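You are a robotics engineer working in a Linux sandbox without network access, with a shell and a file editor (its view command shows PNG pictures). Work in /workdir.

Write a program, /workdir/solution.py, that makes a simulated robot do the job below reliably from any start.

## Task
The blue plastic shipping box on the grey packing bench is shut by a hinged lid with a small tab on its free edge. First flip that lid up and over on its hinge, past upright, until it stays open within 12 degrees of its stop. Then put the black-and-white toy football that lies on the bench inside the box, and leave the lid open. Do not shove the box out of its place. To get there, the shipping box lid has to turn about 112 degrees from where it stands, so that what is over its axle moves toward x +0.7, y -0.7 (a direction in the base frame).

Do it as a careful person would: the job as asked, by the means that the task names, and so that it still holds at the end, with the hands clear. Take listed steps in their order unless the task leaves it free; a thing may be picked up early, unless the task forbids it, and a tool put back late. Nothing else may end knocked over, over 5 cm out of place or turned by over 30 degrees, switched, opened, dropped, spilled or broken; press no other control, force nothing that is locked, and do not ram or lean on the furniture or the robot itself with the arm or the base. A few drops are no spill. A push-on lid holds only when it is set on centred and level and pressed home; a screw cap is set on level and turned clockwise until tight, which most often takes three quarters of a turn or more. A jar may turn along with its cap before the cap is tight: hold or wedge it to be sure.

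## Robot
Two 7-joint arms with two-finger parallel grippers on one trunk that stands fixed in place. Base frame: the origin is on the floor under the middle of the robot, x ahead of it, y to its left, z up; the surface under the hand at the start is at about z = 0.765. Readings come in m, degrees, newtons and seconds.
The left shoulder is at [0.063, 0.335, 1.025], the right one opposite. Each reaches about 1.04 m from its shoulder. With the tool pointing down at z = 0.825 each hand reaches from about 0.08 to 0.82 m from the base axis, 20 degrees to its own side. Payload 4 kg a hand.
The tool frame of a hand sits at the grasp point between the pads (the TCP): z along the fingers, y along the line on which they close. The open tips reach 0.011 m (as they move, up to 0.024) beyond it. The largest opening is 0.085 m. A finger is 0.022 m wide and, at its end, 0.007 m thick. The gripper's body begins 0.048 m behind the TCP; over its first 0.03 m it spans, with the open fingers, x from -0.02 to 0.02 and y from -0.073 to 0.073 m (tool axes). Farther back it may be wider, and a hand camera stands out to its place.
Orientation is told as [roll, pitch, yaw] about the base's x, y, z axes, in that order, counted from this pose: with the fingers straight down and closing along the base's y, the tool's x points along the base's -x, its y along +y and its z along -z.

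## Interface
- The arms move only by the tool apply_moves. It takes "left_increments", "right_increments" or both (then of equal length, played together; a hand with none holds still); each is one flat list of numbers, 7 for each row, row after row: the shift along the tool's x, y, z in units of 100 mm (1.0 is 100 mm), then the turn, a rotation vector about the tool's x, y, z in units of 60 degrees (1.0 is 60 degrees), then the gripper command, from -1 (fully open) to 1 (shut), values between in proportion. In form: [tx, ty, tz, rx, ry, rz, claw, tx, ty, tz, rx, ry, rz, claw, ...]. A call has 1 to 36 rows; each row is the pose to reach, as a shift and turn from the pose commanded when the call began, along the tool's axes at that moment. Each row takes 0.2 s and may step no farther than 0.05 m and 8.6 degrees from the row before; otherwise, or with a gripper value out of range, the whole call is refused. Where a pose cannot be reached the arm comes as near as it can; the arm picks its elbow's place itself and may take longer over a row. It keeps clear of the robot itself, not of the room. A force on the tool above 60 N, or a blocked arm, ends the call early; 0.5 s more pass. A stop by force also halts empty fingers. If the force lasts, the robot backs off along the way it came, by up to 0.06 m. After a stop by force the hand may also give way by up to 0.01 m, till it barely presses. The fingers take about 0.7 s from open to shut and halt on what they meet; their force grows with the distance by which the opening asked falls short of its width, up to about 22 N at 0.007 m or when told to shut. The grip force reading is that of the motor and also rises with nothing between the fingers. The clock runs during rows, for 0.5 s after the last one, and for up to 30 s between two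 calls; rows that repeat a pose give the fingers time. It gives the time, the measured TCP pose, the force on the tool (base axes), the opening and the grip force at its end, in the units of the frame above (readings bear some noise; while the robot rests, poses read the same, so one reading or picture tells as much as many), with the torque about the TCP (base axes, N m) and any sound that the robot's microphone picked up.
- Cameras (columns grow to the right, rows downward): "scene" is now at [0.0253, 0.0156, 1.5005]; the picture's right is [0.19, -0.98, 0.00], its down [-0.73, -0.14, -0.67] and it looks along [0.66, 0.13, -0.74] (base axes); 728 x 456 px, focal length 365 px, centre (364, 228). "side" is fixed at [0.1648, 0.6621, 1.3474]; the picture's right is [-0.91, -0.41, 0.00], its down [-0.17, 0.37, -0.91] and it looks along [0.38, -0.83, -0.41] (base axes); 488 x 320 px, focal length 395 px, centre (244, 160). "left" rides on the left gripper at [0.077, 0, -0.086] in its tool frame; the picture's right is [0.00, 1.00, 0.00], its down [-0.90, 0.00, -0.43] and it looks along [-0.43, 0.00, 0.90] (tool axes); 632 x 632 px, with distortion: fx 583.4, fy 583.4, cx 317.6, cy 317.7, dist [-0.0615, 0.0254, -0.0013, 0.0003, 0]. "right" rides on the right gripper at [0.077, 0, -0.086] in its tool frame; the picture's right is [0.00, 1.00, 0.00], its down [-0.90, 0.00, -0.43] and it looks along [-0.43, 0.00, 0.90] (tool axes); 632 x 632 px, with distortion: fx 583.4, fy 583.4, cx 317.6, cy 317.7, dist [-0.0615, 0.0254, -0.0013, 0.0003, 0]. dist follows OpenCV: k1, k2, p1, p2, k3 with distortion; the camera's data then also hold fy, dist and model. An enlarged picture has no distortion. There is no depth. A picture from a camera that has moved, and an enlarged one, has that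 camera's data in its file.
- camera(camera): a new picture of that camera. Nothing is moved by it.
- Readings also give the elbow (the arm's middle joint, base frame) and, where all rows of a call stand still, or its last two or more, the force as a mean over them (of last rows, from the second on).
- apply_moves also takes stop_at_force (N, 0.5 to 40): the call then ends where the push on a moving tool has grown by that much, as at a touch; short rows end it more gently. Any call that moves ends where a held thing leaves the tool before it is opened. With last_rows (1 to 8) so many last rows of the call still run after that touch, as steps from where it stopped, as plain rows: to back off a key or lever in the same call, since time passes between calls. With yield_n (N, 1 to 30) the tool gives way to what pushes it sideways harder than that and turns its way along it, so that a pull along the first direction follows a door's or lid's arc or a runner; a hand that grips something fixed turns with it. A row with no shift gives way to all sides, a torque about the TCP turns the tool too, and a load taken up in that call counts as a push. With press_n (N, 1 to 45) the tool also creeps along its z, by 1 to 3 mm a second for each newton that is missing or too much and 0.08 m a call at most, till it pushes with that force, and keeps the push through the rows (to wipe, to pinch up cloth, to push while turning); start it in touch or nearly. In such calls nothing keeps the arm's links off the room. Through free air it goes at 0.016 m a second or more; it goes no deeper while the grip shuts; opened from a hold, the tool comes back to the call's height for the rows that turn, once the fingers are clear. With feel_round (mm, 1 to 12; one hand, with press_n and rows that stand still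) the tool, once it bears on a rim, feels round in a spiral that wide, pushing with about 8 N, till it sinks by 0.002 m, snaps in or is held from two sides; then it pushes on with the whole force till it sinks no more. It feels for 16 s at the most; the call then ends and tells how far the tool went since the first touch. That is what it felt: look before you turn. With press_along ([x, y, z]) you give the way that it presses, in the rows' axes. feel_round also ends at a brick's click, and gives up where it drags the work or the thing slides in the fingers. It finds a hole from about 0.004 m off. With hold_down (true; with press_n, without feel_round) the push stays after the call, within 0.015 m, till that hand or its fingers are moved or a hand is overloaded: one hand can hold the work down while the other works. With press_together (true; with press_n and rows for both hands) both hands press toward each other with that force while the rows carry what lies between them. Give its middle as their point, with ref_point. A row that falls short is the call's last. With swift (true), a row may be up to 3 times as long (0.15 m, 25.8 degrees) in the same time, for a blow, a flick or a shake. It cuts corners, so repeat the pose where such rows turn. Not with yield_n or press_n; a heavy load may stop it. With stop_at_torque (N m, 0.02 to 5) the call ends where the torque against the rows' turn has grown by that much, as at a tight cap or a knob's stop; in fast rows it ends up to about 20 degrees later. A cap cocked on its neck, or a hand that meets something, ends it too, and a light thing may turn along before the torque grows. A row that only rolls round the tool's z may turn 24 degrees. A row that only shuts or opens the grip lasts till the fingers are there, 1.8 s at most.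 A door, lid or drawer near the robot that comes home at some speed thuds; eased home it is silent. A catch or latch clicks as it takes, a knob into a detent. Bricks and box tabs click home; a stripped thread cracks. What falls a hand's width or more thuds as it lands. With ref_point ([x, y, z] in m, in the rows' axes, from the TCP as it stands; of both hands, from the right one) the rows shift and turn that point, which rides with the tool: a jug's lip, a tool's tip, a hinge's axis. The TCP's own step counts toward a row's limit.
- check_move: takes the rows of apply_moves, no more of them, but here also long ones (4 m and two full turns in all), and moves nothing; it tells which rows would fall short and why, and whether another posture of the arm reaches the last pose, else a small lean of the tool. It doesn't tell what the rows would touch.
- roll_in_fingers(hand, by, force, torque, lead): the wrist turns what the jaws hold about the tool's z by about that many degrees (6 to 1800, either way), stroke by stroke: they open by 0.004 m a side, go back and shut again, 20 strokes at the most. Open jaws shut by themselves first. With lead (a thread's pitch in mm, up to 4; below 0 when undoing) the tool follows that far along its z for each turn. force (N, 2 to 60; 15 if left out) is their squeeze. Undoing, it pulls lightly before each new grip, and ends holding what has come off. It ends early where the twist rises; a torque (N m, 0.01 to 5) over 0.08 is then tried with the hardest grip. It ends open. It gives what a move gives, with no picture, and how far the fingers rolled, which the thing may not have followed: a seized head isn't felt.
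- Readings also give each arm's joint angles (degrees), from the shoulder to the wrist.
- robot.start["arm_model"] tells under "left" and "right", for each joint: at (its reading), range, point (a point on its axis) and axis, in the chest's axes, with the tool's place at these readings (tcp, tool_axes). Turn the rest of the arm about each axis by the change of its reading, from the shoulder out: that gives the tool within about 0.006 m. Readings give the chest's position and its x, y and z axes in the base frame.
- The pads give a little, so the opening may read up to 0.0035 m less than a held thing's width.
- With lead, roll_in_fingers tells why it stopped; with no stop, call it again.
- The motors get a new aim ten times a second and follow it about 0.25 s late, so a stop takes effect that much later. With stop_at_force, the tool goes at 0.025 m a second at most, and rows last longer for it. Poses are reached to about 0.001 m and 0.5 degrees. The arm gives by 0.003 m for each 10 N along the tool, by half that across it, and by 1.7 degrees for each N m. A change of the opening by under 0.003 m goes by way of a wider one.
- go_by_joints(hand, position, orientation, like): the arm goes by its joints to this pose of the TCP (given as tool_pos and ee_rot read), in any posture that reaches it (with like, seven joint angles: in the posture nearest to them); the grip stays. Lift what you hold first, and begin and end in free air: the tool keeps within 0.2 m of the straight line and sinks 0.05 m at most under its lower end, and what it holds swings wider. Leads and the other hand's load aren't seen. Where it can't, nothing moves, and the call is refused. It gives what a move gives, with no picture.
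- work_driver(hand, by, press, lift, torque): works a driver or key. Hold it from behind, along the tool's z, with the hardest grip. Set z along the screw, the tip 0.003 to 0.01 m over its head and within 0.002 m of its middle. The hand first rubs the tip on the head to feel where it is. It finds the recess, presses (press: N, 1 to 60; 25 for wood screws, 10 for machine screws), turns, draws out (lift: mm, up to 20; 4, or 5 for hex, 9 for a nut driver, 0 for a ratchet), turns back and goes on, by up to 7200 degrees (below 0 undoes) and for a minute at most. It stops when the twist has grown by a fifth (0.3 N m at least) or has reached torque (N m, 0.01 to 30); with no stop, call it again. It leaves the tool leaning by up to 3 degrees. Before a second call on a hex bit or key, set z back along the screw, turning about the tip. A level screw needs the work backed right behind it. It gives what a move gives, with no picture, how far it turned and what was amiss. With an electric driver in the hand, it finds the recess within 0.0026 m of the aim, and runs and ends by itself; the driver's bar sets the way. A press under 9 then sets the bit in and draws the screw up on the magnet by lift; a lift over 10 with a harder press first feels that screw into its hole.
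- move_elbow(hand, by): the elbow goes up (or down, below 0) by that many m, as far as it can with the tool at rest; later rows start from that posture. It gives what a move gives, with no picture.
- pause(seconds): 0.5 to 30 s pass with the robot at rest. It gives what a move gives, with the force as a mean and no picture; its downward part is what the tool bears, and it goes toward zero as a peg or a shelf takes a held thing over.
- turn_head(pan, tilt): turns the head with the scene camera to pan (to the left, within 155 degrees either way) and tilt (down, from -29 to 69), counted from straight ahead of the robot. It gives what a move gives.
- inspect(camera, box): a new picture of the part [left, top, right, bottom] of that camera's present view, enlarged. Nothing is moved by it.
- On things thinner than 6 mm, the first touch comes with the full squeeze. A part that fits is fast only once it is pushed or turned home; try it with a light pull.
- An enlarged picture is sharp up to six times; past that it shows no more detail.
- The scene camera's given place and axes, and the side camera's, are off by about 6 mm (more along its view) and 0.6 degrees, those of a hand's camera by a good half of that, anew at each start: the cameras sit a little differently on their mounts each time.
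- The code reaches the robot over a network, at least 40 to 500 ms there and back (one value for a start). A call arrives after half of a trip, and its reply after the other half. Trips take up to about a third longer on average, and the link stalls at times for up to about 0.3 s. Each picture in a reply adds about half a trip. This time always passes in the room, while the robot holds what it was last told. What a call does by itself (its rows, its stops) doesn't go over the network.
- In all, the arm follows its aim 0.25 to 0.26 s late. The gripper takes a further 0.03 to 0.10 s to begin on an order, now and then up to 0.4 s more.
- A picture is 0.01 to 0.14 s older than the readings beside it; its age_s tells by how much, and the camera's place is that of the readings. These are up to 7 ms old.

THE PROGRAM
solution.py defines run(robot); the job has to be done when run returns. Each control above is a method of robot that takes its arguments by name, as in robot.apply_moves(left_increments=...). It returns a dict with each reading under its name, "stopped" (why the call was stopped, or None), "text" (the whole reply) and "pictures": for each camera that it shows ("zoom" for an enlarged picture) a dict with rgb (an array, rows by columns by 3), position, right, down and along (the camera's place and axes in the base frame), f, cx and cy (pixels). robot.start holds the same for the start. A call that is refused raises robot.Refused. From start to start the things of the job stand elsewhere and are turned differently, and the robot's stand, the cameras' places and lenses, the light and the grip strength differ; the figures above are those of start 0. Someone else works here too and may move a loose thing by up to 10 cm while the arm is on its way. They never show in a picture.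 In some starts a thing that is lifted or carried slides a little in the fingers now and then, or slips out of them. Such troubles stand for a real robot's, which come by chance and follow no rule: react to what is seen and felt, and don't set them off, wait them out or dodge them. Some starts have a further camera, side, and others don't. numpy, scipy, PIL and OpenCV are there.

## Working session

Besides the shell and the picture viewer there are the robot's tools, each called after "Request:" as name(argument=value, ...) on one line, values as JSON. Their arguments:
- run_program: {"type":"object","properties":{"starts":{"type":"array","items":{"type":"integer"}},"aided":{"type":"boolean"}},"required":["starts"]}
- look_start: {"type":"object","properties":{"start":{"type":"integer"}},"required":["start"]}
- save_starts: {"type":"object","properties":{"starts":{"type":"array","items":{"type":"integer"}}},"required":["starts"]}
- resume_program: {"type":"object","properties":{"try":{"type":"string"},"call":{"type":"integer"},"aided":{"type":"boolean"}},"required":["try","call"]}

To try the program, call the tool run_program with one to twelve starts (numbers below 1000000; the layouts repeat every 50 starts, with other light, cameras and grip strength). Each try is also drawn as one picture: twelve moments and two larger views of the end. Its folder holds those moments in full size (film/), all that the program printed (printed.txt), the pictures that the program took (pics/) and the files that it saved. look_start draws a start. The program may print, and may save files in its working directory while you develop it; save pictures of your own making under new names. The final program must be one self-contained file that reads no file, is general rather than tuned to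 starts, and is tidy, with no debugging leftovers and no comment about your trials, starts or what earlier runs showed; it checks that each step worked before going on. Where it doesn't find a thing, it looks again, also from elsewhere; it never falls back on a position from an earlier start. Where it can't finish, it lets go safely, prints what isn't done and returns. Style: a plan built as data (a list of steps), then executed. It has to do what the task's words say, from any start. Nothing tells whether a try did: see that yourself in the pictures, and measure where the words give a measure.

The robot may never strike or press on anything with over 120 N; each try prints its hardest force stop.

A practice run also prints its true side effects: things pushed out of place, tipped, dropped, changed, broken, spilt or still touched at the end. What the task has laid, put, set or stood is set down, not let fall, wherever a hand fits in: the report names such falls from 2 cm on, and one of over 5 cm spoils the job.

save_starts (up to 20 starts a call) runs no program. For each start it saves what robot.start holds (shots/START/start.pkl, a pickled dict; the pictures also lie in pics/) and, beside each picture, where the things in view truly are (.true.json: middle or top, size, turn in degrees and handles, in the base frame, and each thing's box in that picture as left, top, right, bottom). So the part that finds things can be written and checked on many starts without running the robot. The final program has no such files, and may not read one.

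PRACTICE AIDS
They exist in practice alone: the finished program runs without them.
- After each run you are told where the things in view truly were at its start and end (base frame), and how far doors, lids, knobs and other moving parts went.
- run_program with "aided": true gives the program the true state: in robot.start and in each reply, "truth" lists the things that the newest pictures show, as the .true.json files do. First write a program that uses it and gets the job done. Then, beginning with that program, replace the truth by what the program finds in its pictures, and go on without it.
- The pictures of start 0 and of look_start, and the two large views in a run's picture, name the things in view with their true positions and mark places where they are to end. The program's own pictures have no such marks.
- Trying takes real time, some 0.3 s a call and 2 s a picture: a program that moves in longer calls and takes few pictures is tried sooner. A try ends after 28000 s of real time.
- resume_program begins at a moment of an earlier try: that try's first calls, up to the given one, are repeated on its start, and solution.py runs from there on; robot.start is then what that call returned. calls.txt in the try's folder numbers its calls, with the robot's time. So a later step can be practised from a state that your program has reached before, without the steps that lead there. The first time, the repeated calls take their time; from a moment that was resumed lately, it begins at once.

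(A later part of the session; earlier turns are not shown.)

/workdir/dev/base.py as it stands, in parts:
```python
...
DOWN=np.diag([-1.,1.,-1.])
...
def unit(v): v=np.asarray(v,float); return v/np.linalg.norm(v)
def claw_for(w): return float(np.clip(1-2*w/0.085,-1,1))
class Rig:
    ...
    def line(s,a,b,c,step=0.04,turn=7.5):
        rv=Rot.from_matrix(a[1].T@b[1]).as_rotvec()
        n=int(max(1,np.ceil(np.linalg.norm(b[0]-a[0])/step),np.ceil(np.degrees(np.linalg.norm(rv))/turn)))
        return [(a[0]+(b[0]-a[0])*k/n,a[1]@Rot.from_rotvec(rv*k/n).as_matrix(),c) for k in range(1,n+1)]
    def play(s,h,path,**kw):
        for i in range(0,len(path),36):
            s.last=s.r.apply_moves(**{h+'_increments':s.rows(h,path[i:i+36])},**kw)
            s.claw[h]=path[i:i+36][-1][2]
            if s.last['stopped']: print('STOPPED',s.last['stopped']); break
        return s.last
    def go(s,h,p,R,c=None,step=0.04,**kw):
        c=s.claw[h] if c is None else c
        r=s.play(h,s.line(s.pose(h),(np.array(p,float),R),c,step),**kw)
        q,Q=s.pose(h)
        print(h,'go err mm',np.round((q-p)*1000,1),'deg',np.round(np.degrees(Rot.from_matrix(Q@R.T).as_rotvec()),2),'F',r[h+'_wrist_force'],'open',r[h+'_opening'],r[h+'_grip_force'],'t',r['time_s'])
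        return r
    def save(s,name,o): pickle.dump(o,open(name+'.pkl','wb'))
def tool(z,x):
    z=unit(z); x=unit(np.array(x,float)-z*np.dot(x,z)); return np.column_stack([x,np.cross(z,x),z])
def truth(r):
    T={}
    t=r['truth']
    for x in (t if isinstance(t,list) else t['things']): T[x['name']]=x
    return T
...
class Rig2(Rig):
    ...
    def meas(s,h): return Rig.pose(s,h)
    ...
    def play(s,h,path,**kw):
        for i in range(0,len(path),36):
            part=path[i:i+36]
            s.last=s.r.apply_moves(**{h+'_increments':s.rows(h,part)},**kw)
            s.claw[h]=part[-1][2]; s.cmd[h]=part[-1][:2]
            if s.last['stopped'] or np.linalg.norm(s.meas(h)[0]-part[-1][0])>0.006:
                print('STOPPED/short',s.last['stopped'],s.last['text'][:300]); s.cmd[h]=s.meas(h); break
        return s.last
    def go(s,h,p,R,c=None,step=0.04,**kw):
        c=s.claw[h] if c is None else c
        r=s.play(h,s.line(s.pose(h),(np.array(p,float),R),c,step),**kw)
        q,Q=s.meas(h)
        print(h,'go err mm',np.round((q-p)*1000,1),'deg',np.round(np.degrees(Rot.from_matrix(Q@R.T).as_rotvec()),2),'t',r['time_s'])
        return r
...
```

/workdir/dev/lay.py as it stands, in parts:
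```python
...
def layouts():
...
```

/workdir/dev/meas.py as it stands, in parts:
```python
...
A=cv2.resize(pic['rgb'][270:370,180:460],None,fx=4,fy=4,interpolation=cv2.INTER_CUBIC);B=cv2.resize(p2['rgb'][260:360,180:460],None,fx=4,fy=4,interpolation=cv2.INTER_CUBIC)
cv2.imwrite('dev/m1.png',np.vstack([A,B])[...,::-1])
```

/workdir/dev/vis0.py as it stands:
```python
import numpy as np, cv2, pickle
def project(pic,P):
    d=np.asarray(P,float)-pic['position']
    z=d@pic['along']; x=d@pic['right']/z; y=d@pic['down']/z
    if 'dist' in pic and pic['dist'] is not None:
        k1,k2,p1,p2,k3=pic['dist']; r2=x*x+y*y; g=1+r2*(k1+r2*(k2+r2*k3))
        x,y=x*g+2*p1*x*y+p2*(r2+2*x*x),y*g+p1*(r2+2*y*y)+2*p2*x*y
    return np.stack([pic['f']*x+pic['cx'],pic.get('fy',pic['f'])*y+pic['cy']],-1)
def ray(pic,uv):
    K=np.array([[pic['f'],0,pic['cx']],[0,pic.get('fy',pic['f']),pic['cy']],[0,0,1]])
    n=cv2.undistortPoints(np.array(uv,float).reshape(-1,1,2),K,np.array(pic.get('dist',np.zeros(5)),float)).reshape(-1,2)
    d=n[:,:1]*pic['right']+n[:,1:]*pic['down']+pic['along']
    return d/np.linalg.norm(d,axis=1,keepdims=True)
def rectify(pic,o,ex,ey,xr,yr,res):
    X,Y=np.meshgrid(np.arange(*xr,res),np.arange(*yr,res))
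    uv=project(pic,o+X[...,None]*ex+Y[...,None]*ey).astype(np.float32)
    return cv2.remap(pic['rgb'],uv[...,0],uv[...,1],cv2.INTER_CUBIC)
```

Request:
run_program(starts=[24,11,16], aided=true)

```text
start 24: the program ran to its end; ended at 107 s after 35 calls; force stops 0; side effects: none; picture: runs/008_start24/film.png
truly, at the start (base frame, m): shipping box lid middle [0.603, -0.069, 0.853], turned to -0.0 degrees (shut 0.0, open 112.0); toy football middle [0.558, -0.355, 0.792], turned -160.0 degrees; shipping box middle [0.606, -0.069, 0.807], turned -101.0 degrees
truly, at the end (base frame, m): shipping box lid middle [0.605, -0.069, 0.853], turned to -0.0 degrees (shut 0.0, open 112.0); toy football middle [0.558, -0.355, 0.792], turned -160.0 degrees; shipping box middle [0.608, -0.069, 0.807], turned -101.0 degrees; start button middle [0.84, -0.288, 0.829], slid to -0.0 (shut 0.0, open 0.005); stop button middle [0.84, -0.35, 0.829], slid to -0.0 (shut 0.0, open 0.005); main switch middle [0.92, -0.296, 0.832], turned to 90.0 degrees (shut 0.0, open 90.0)
truly, parts that move: shipping box lid turns from 0 (shut) to 112 (open) degrees: -0 at the start, -0 to 58.1 on the way, -0 at the end; start button slides from 0 (shut) to 5 (open) mm: -0 at the start, -0 to -0 on the way, -0 at the end; stop button slides from 0 (shut) to 5 (open) mm: -0 at the start, -0 to -0 on the way, -0 at the end; main switch turns from 0 (shut) to 90 (open) degrees: 90 at the start, 90 to 90 on the way, 90 at the end
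right go err mm [ 0.2 -0.7 -1.1] deg [ 0.1 -0.  -0.1] t 1.6
left go err mm [-1.3 -0.3 -1.3] deg [0.07 0.39 0.13] t 3.6
left go err mm [-0.3  0.   0.1] deg [-0.04  0.31  0.1 ] t 4.6
left go err mm [-0.  -0.6 -0. ] deg [-0.02 -0.1   0.03] t 6.0
END 10 9.3 -0.0 -0.0
left go err mm [-0.4  0.4 -0.1] deg [ 0.09 -0.02 -0.03] t 23.8
END 22 21.0 -0.0 -0.0
left go err mm [-0.5 -0.4 -0.3] deg [ 0.   -0.   -0.07] t 44.9
END 34 33.6 -0.0 -0.0
left go err mm [-0.9 -0.2 -0.1] deg [ 0.   -0.   -0.07] t 65.6
END 46 45.6 -0.0 -0.0
left go err mm [-0.1  0.1 -0.7] deg [ 0.   -0.   -0.07] t 87.5
END 58 58.1 -0.0 -0.0

start 11: the program ran to its end; ended at 113 s after 35 calls; force stops 0; side effects: none; picture: runs/008_start11/film.png
truly, at the start (base frame, m): shipping box lid middle [0.405, -0.094, 0.853], turned to -0.0 degrees (shut 0.0, open 112.0); toy football middle [0.683, -0.284, 0.792], turned 3.0 degrees; shipping box middle [0.408, -0.094, 0.807], turned -92.0 degrees
truly, at the end (base frame, m): shipping box lid middle [0.448, -0.067, 0.853], turned to -0.0 degrees (shut 0.0, open 112.0); toy football middle [0.683, -0.284, 0.792], turned 3.0 degrees; shipping box middle [0.451, -0.067, 0.807], turned -93.0 degrees
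truly, parts that move: shipping box lid turns from 0 (shut) to 112 (open) degrees: -0 at the start, -0 to 21.6 on the way, -0 at the end
right go err mm [0.  1.1 1.3] deg [0.2 0.  0. ] t 1.7
left go err mm [ 1.8 -1.7  0.7] deg [ 0.19 -0.01  0.15] t 4.2
left go err mm [ 1.4 -0.8  0.9] deg [ 0.19 -0.01  0.15] t 5.7
left go err mm [ 0.6 -0.2  0.6] deg [ 0.09 -0.    0.22] t 7.5
END 10 9.4 -0.0 -0.0
left go err mm [-0.1  0.3  0.6] deg [ 0.09 -0.    0.12] t 26.4
END 22 21.6 -0.0 -0.0
left go err mm [ 0.3  0.8 -0.8] deg [0.   0.1  0.18] t 46.8
END 34 -0.0 -0.0 -0.0
left go err mm [-0.5  0.5 -0.5] deg [0.   0.1  0.18] t 68.4
END 46 -0.0 -0.0 -0.0
left go err mm [ 0.9 -0.1  0.1] deg [0.   0.1  0.18] t 91.9
END 58 -0.0 -0.0 -0.0

start 16: the program ran to its end; ended at 105 s after 35 calls; force stops 0; side effects: none; picture: runs/008_start16/film.png
truly, at the start (base frame, m): shipping box lid middle [0.66, 0.063, 0.853], turned to -0.0 degrees (shut 0.0, open 112.0); toy football middle [0.524, -0.316, 0.792], turned -49.0 degrees; shipping box middle [0.663, 0.062, 0.807], turned -108.0 degrees
truly, at the end (base frame, m): shipping box lid middle [0.659, 0.064, 0.853], turned to -0.0 degrees (shut 0.0, open 112.0); toy football middle [0.524, -0.316, 0.792], turned -49.0 degrees; shipping box middle [0.662, 0.063, 0.807], turned -107.0 degrees; grey order bin middle [0.95, 0.25, 0.812], turned 0.0 degrees; start button middle [0.84, -0.288, 0.829], slid to -0.0 (shut 0.0, open 0.005)
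truly, parts that move: shipping box lid turns from 0 (shut) to 112 (open) degrees: -0 at the start, -0 to 59.1 on the way, -0 at the end; start button slides from 0 (shut) to 5 (open) mm: -0 at the start, -0 to -0 on the way, -0 at the end
right go err mm [-1.9  1.5  0.4] deg [ 0.2 -0.1  0. ] t 2.4
left go err mm [-0.1  0.1 -1.2] deg [ 0.   -0.   -0.03] t 4.9
left go err mm [ 0.8 -0.8 -0.8] deg [-0.09  0.03  0.03] t 5.9
left go err mm [-0.   0.3 -0.8] deg [-0.09  0.03  0.03] t 7.1
END 10 9.6 -0.0 -0.0
left go err mm [-0.3  0.  -0. ] deg [-0.09  0.03 -0.07] t 24.6
END 22 21.6 -0.0 -0.0
left go err mm [-0.3 -0.7 -0.3] deg [ 0.   -0.   -0.03] t 43.6
END 34 34.2 -0.0 -0.0
left go err mm [-0.6  0.3  0.3] deg [-0.06  0.12 -0.07] t 63.9
END 46 46.3 -0.0 -0.0
left go err mm [-0.1  0.1 -0.7] deg [-0.06  0.12 -0.07] t 85.7
END 58 59.1 -0.0 -0.0
```

View /workdir/runs/008_start11/film.png

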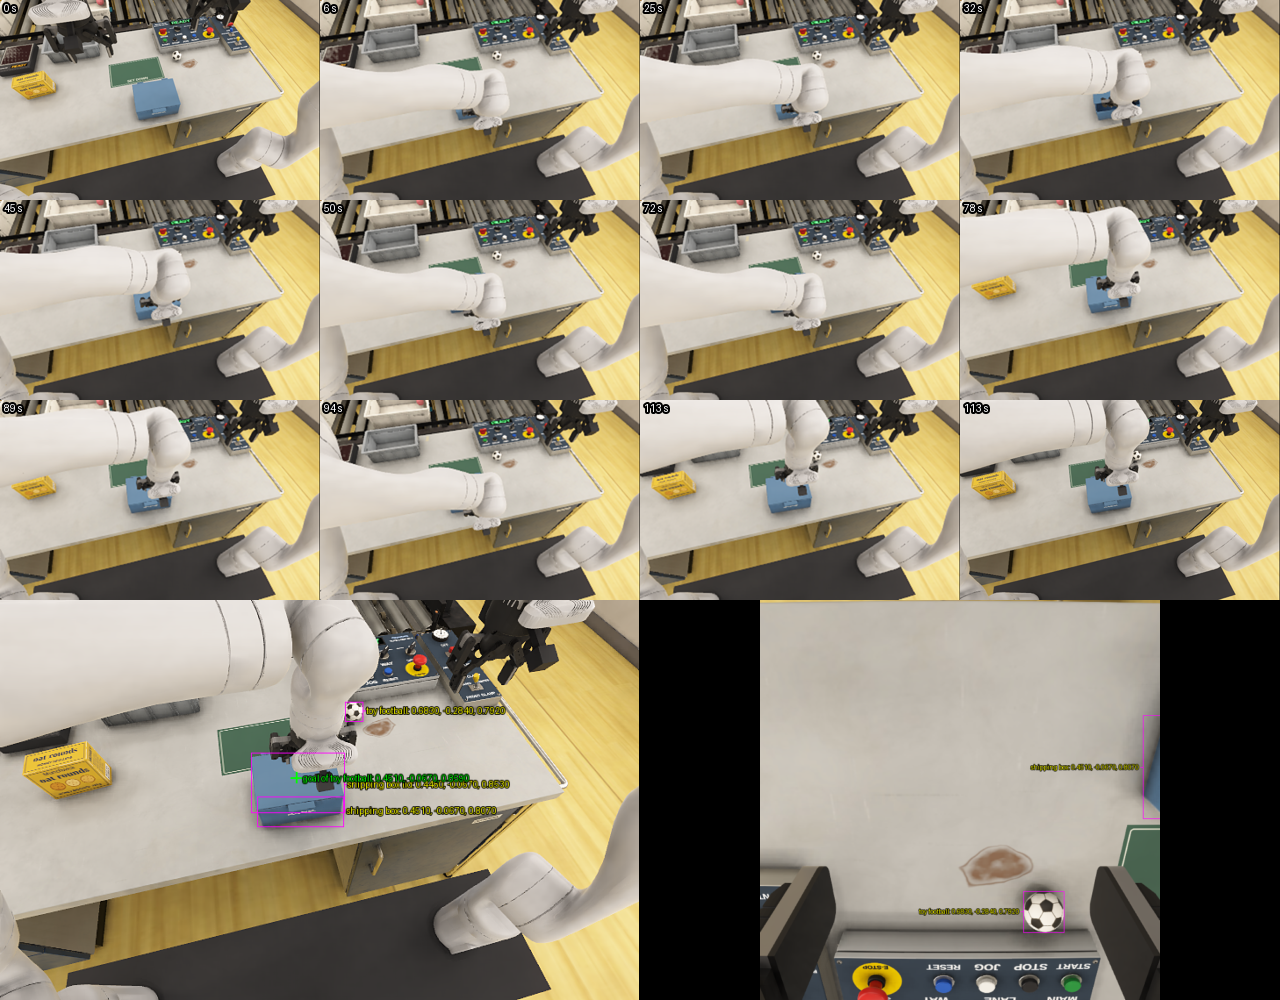

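```bash
cd /workdir; cat > solution.py <<'E'
import sys; sys.path.insert(0,'/workdir/dev')
exec(open('/workdir/dev/base.py').read())
exec(open('/workdir/dev/vis0.py').read())
Z=np.array([0,0,1.])
def run(robot):
    g=Rig2(robot)
    g.go('right',[0.25,-0.55,1.15],DOWN)
    pic=robot.start['pictures']['side']; print(pic['position'])
    p=np.array([0.5,0.0,1.0]); v=unit(p-0.1*-Z-pic['position']); z=unit(-Z+v*v[2]); s=np.cross(z,v)
    if s[0]>0: s=-s
    k=0
    for x,c in [(s,-1),(v if (np.cross(DOWN[:,0],v)[2]<0) else -v,-1),(None,claw_for(0.057)),(None,1)]:
        if x is not None: R=tool(z,x)
        g.go('left',p,R,c); r=g.play('left',[(p,R,c)]*4)
        u=project(pic,p-z*0.1); h=0.16*pic['f']/np.linalg.norm(p-pic['position'])
        g.save(f'g{k}',robot.inspect(camera='side',box=[int(u[0]-h),int(max(0,u[1]-h)),int(u[0]+h),int(u[1]+h)])); g.save(f'p{k}',g.meas('left')); k+=1
    b=np.array(truth(robot.start)['toy football']['centre'])
    g.go('left',[0.4,0.4,1.15],DOWN,-1)
    g.go('right',b+[0,0,0.25],DOWN);g.go('right',b+[0,0,0.08],DOWN)
    g.save('ball',robot.camera(camera='right'))
    r=robot.turn_head(pan=0,tilt=52); print(list(r['pictures']))
E
```

```text
(no output)
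```

Request:
run_program(starts=[10], aided=true)

```text
start 10: the program ran to its end; ended at 27 s after 18 calls; force stops 0; side effects: none; picture: runs/009_start10/film.png
truly, at the start (base frame, m): shipping box lid middle [0.585, -0.025, 0.853], turned to -0.0 degrees (shut 0.0, open 112.0); toy football middle [0.757, -0.16, 0.792], turned 147.0 degrees; shipping box middle [0.588, -0.026, 0.807], turned -101.0 degrees
truly, at the end (base frame, m): shipping box lid middle [0.585, -0.025, 0.853], turned to -0.0 degrees (shut 0.0, open 112.0); toy football middle [0.757, -0.16, 0.792], turned 147.0 degrees; shipping box middle [0.588, -0.026, 0.807], turned -101.0 degrees; main switch middle [0.92, -0.296, 0.832], turned to 90.0 degrees (shut 0.0, open 90.0); emergency stop knob middle [0.84, -0.572, 0.848], slid to 0.0 (shut 0.0, open 0.013); biscuit box middle [0.67, 0.524, 0.82], turned -84.0 degrees
truly, parts that move: shipping box lid turns from 0 (shut) to 112 (open) degrees: -0 at the start, -0 to -0 on the way, -0 at the end; start button slides from 0 (shut) to 5 (open) mm: -0 at the start, -0 to -0 on the way, -0 at the end; stop button slides from 0 (shut) to 5 (open) mm: -0 at the start, -0 to -0 on the way, -0 at the end; main switch turns from 0 (shut) to 90 (open) degrees: 90 at the start, 90 to 90 on the way, 90 at the end; jog button slides from 0 (shut) to 5 (open) mm: -0 at the start, -0 to -0 on the way, -0 at the end; lane selector turns from -60 (shut) to 60 (open) degrees: -60 at the start, -60 to -60 on the way, -60 at the end; reset button slides from 0 (shut) to 5 (open) mm: -0 at the start, -0 to -0 on the way, -0 at the end; direction selector turns from -45 (shut) to 45 (open) degrees: 45 at the start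, 45 to 45 on the way, 45 at the end
right go err mm [-0.7  0.3 -0.4] deg [ 0.3 -0.2  0. ] t 2.6
[ 0.8502 -0.7577  1.2846]
left go err mm [-0.2 -0.5  1.1] deg [ 0.15  0.07 -0.31] t 4.2
left go err mm [0.  0.3 0.7] deg [-0.13 -0.27 -0.26] t 8.6
left go err mm [-0.3  0.1  0.1] deg [-0.08 -0.14 -0.08] t 11.1
left go err mm [-0.3  0.1  0.1] deg [-0.08 -0.14 -0.08] t 13.9
left go err mm [ 0.3 -1.4  0.4] deg [-0.  -0.1 -0.3] t 19.1
STOPPED/short None time_s: 23.4
left_tool_pos: [0.4003, 0.3987, 1.1504]
left_ee_rot: [0.0, -0.1, -0.3]
left_wrist_force: [0.3, -0.2, 0.5]
left_moment: [0.0, 0.03, 0.03]
left_opening: 0.0853
left_grip_force: 0.1
left_joint angles: [-70.2, 27.4, -95.2, 81.1, 27.8, 100.2, 160.1]
left_elbow: [0.11, 0.5098, 1.4037]
right_t
right go err mm [-57.1 -43.   11.3] deg [0. 0. 0.] t 23.4
right go err mm [-0.6 -0.4  1.7] deg [0. 0. 0.] t 25.1
[]
```

```bash
cd /workdir; cat > dev/grip.py <<'E'
import sys; sys.path.insert(0,'dev')
from vis0 import *
out=[]
for k in range(4):
    pic=pickle.load(open(f'runs/009_start10/g{k}.pkl','rb'))['pictures']['zoom']; p,R=pickle.load(open(f'runs/009_start10/p{k}.pkl','rb'))
    ex=R[:,0] if k==0 else R[:,1]
    im=rectify(pic,p,ex,R[:,2],(-0.11,0.11),(-0.25,0.04),0.0005)
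    im=(255*(im/255.)**0.55).astype(np.uint8).copy()
    for x in range(-100,101,20):
        cv2.line(im,(2*(x+110),0),(2*(x+110),600),(255,0,0) if x else (0,0,255),1) if x%20==0 else 0; cv2.putText(im,str(x),(2*(x+110)+1,12),0,0.35,(0,0,255))
    for z in range(-240,41,20):
        cv2.line(im,(0,2*(z+250)),(500,2*(z+250)),(255,0,0) if z else (0,0,255),1); cv2.putText(im,str(z),(0,2*(z+250)-2),0,0.35,(0,0,255))
    out.append(im)
cv2.imwrite('dev/m1.png',np.hstack(out)[...,::-1])
E
python3 dev/grip.py; ls runs/009_start10/pics/*right.png
```

```text
runs/009_start10/pics/000_right.png
runs/009_start10/pics/021_right.png
```

View /workdir/dev/m1.png

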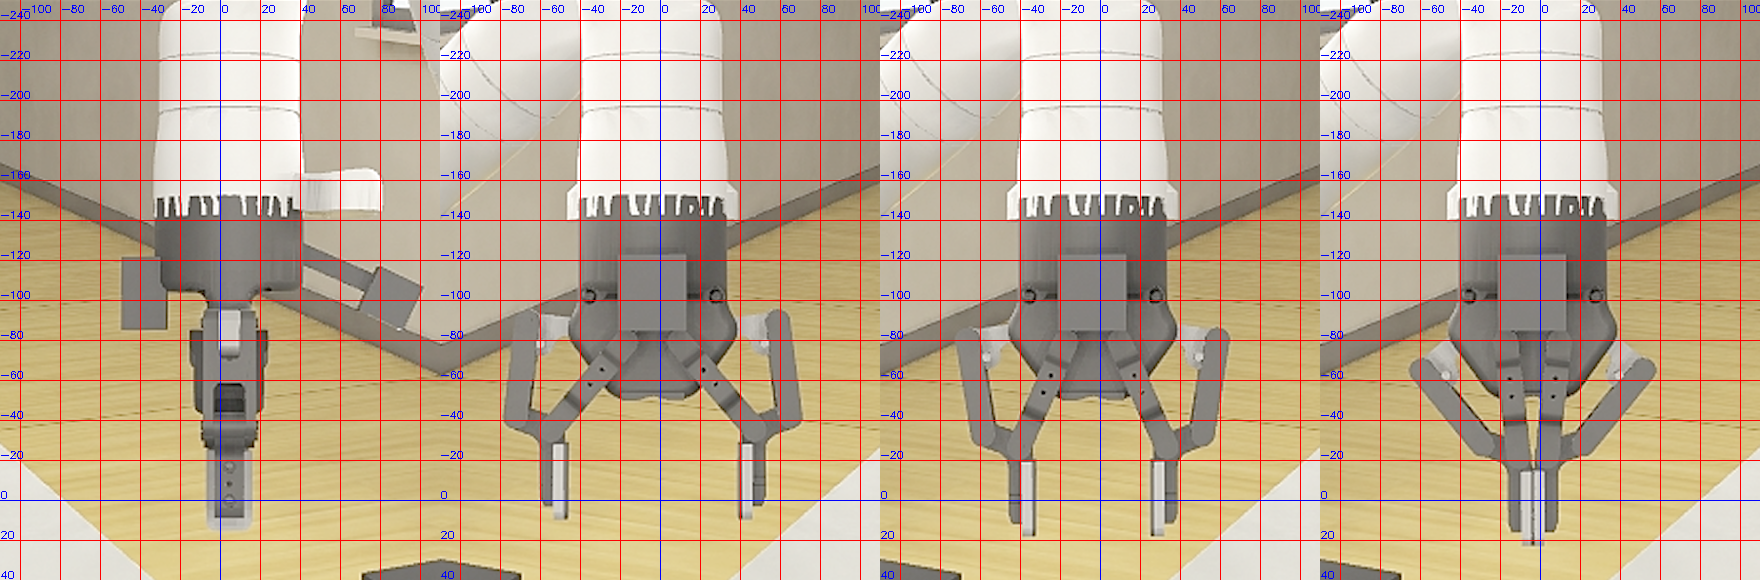

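View /workdir/runs/009_start10/pics/021_right.png

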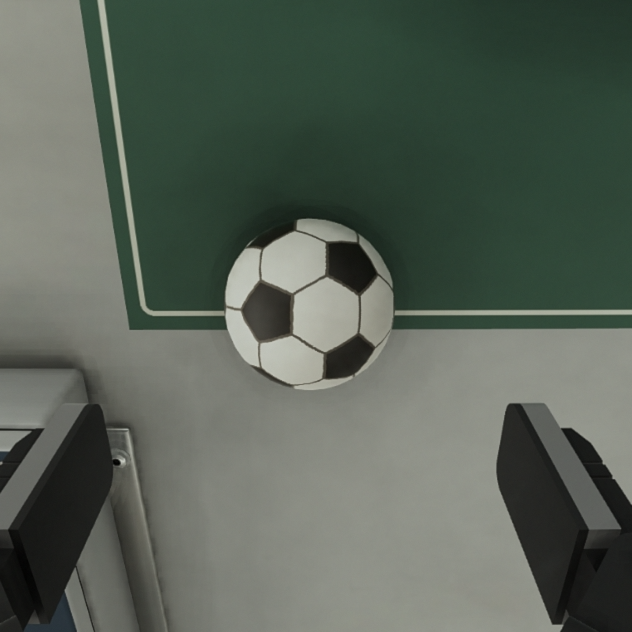

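```bash
cd /workdir; cat > dev/fing.py <<'E'
import cv2, numpy as np, pickle
ims=[]
for s,h in [(0,'left'),(0,'right'),(13,'left'),(15,'left'),(7,'right'),(4,'right')]:
    d=pickle.load(open(f'shots/{s}/start.pkl','rb')); im=d['pictures'][h]['rgb'][360:632]
    ims.append((255*(im/255.)**0.7).astype(np.uint8))
cv2.imwrite('dev/m1.png',np.vstack([np.hstack(ims[i:i+2]) for i in (0,2,4)])[...,::-1])
for s in range(30):
    d=pickle.load(open(f'shots/{s}/start.pkl','rb')); p=d['pictures']
    print(s,[(p[h]['f'],p[h]['cx'],p[h]['cy'],p[h]['rgb'].shape[0]) for h in ('left','right')],p['scene']['f'],p['scene']['rgb'].shape,p['scene']['position'],'dist' in p['scene']) if s<6 else 0
E
python3 dev/fing.py
```

```text
0 [(583.4, 317.6, 317.7, 632), (583.4, 317.6, 317.7, 632)] 364.9 (456, 728, 3) [0.0253 0.0156 1.5005] False
1 [(583.4, 317.6, 317.7, 632), (583.4, 317.6, 317.7, 632)] 293.6 (456, 728, 3) [0.027  0.0033 1.5008] False
2 [(583.4, 317.6, 317.7, 632), (583.4, 317.6, 317.7, 632)] 337.9 (456, 728, 3) [0.0225 0.0106 1.4952] False
3 [(583.4, 317.6, 317.7, 632), (583.4, 317.6, 317.7, 632)] 327.1 (456, 728, 3) [0.0094 0.0515 1.5011] False
4 [(583.4, 317.6, 317.7, 632), (583.4, 317.6, 317.7, 632)] 282.9 (456, 728, 3) [ 0.0287 -0.0165  1.5063] False
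5 [(583.4, 317.6, 317.7, 632), (583.4, 317.6, 317.7, 632)] 316.2 (456, 728, 3) [0.0148 0.0029 1.4856] False
```

View /workdir/dev/m1.png

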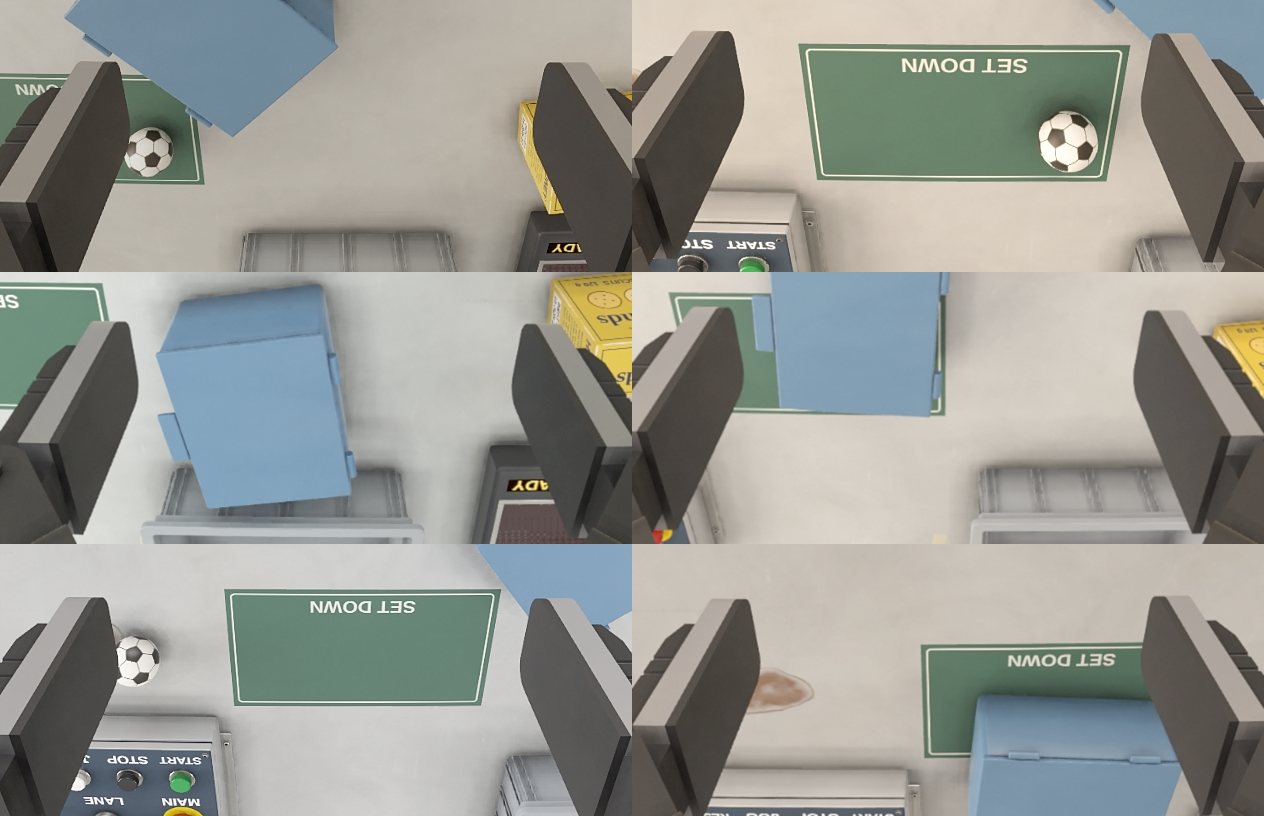

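```bash
cd /workdir; cat > dev/chroma.py <<'E'
import sys; sys.path.insert(0,'dev')
from vis0 import *; from lay import *
ims=[]
for s,L in layouts().items():
    d=pickle.load(open(f'shots/{s}/start.pkl','rb')); line=f'{s:2d}'
    for cam in ('scene','left'):
        p=d['pictures'][cam]; u=project(p,L['c']+[0,0,0.048]).astype(int)
        if 5<u[0]<p['rgb'].shape[1]-5 and 5<u[1]<p['rgb'].shape[0]-5:
            c=np.median(p['rgb'][u[1]-4:u[1]+5,u[0]-4:u[0]+5].reshape(-1,3),0)
            t=np.median(p['rgb'].reshape(-1,3),0)
            line+=f' | {cam} box {c} BR {np.log(c[2]/c[0]):.2f} BG {np.log(c[2]/c[1]):.2f} med BR {np.log(t[2]/t[0]):.2f}'
    print(line)
E
python3 dev/chroma.py
```

```text
 0 | scene box [106. 141. 170.] BR 0.47 BG 0.19 med BR -0.31 | left box [ 82. 108. 127.] BR 0.44 BG 0.16 med BR -0.29
 1 | scene box [116. 146. 171.] BR 0.39 BG 0.16 med BR -0.28 | left box [113. 141. 164.] BR 0.37 BG 0.15 med BR -0.17
 2 | scene box [ 94. 120. 135.] BR 0.36 BG 0.12 med BR -0.50 | left box [ 96. 126. 144.] BR 0.41 BG 0.13 med BR -0.35
 3 | scene box [ 95. 119. 134.] BR 0.34 BG 0.12 med BR -0.22 | left box [ 96. 125. 140.] BR 0.38 BG 0.11 med BR -0.10
 4 | scene box [107. 138. 161.] BR 0.41 BG 0.15 med BR -0.34 | left box [ 83. 107. 126.] BR 0.42 BG 0.16 med BR -0.17
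 5 | scene box [115. 145. 171.] BR 0.40 BG 0.16 med BR -0.41 | left box [ 94. 125. 148.] BR 0.45 BG 0.17 med BR -0.16
 6 | scene box [104. 140. 162.] BR 0.44 BG 0.15 med BR -0.48 | left box [ 93. 129. 149.] BR 0.47 BG 0.14 med BR -0.14
 7 | scene box [110. 151. 184.] BR 0.51 BG 0.20 med BR -0.20 | left box [ 97. 130. 162.] BR 0.51 BG 0.22 med BR 0.07
 8 | scene box [111. 136. 156.] BR 0.34 BG 0.14 med BR -0.46
 9 | scene box [105. 136. 159.] BR 0.41 BG 0.16 med BR -0.48 | left box [ 85. 118. 145.] BR 0.53 BG 0.21 med BR -0.05
10 | scene box [ 94. 122. 143.] BR 0.42 BG 0.16 med BR -0.26 | left box [ 79. 106. 127.] BR 0.47 BG 0.18 med BR -0.07
11 | scene box [105. 131. 152.] BR 0.37 BG 0.15 med BR -0.39 | left box [ 87. 115. 137.] BR 0.45 BG 0.18 med BR -0.14
12 | scene box [ 96. 123. 144.] BR 0.41 BG 0.16 med BR -0.42 | left box [ 80. 106. 130.] BR 0.49 BG 0.20 med BR -0.18
13 | scene box [ 81. 113. 138.] BR 0.53 BG 0.20 med BR -0.14 | left box [101. 137. 168.] BR 0.51 BG 0.20 med BR -0.05
14 | scene box [120. 148. 175.] BR 0.38 BG 0.17 med BR -0.40 | left box [ 87. 117. 139.] BR 0.47 BG 0.17 med BR -0.09
15 | scene box [122. 160. 193.] BR 0.46 BG 0.19 med BR -0.27 | left box [102. 133. 158.] BR 0.44 BG 0.17 med BR -0.20
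16 | scene box [ 88. 115. 140.] BR 0.46 BG 0.20 med BR -0.32 | left box [ 85. 116. 146.] BR 0.54 BG 0.23 med BR -0.07
17 | scene box [111. 138. 164.] BR 0.39 BG 0.17 med BR -0.32 | left box [ 86. 113. 138.] BR 0.47 BG 0.20 med BR -0.15
18 | scene box [110. 141. 165.] BR 0.41 BG 0.16 med BR -0.10 | left box [ 97. 121. 140.] BR 0.37 BG 0.15 med BR -0.23
19 | scene box [ 96. 125. 150.] BR 0.45 BG 0.18 med BR -0.31 | left box [ 86. 122. 156.] BR 0.60 BG 0.25 med BR -0.04
20 | scene box [108. 132. 149.] BR 0.32 BG 0.12 med BR -0.35 | left box [ 94. 118. 135.] BR 0.36 BG 0.13 med BR -0.21
21 | scene box [104. 129. 150.] BR 0.37 BG 0.15 med BR -0.52 | left box [106. 117. 127.] BR 0.18 BG 0.08 med BR -0.41
22 | scene box [100. 133. 157.] BR 0.45 BG 0.17 med BR -0.38 | left box [105. 136. 161.] BR 0.43 BG 0.17 med BR -0.11
23 | scene box [107. 146. 175.] BR 0.49 BG 0.18 med BR -0.50 | left box [ 67.  97. 117.] BR 0.56 BG 0.19 med BR -0.05
24 | scene box [100. 127. 149.] BR 0.40 BG 0.16 med BR -0.25 | left box [106. 106. 102.] BR -0.04 BG -0.04 med BR -0.10
25 | scene box [111. 147. 168.] BR 0.41 BG 0.13 med BR -0.34 | left box [110. 142. 161.] BR 0.38 BG 0.13 med BR -0.36
26 | scene box [ 87. 117. 142.] BR 0.49 BG 0.19 med BR -0.27 | left box [ 78. 100. 123.] BR 0.46 BG 0.21 med BR -0.20
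27 | scene box [107. 137. 157.] BR 0.38 BG 0.14 med BR -0.33 | left box [ 89. 117. 138.] BR 0.44 BG 0.17 med BR -0.08
28 | scene box [ 84. 113. 143.] BR 0.53 BG 0.24 med BR -0.15 | left box [ 78. 107. 135.] BR 0.55 BG 0.23 med BR 0.00
29 | scene box [107. 139. 165.] BR 0.43 BG 0.17 med BR -0.20 | left box [ 91. 121. 147.] BR 0.48 BG 0.19 med BR -0.12
```

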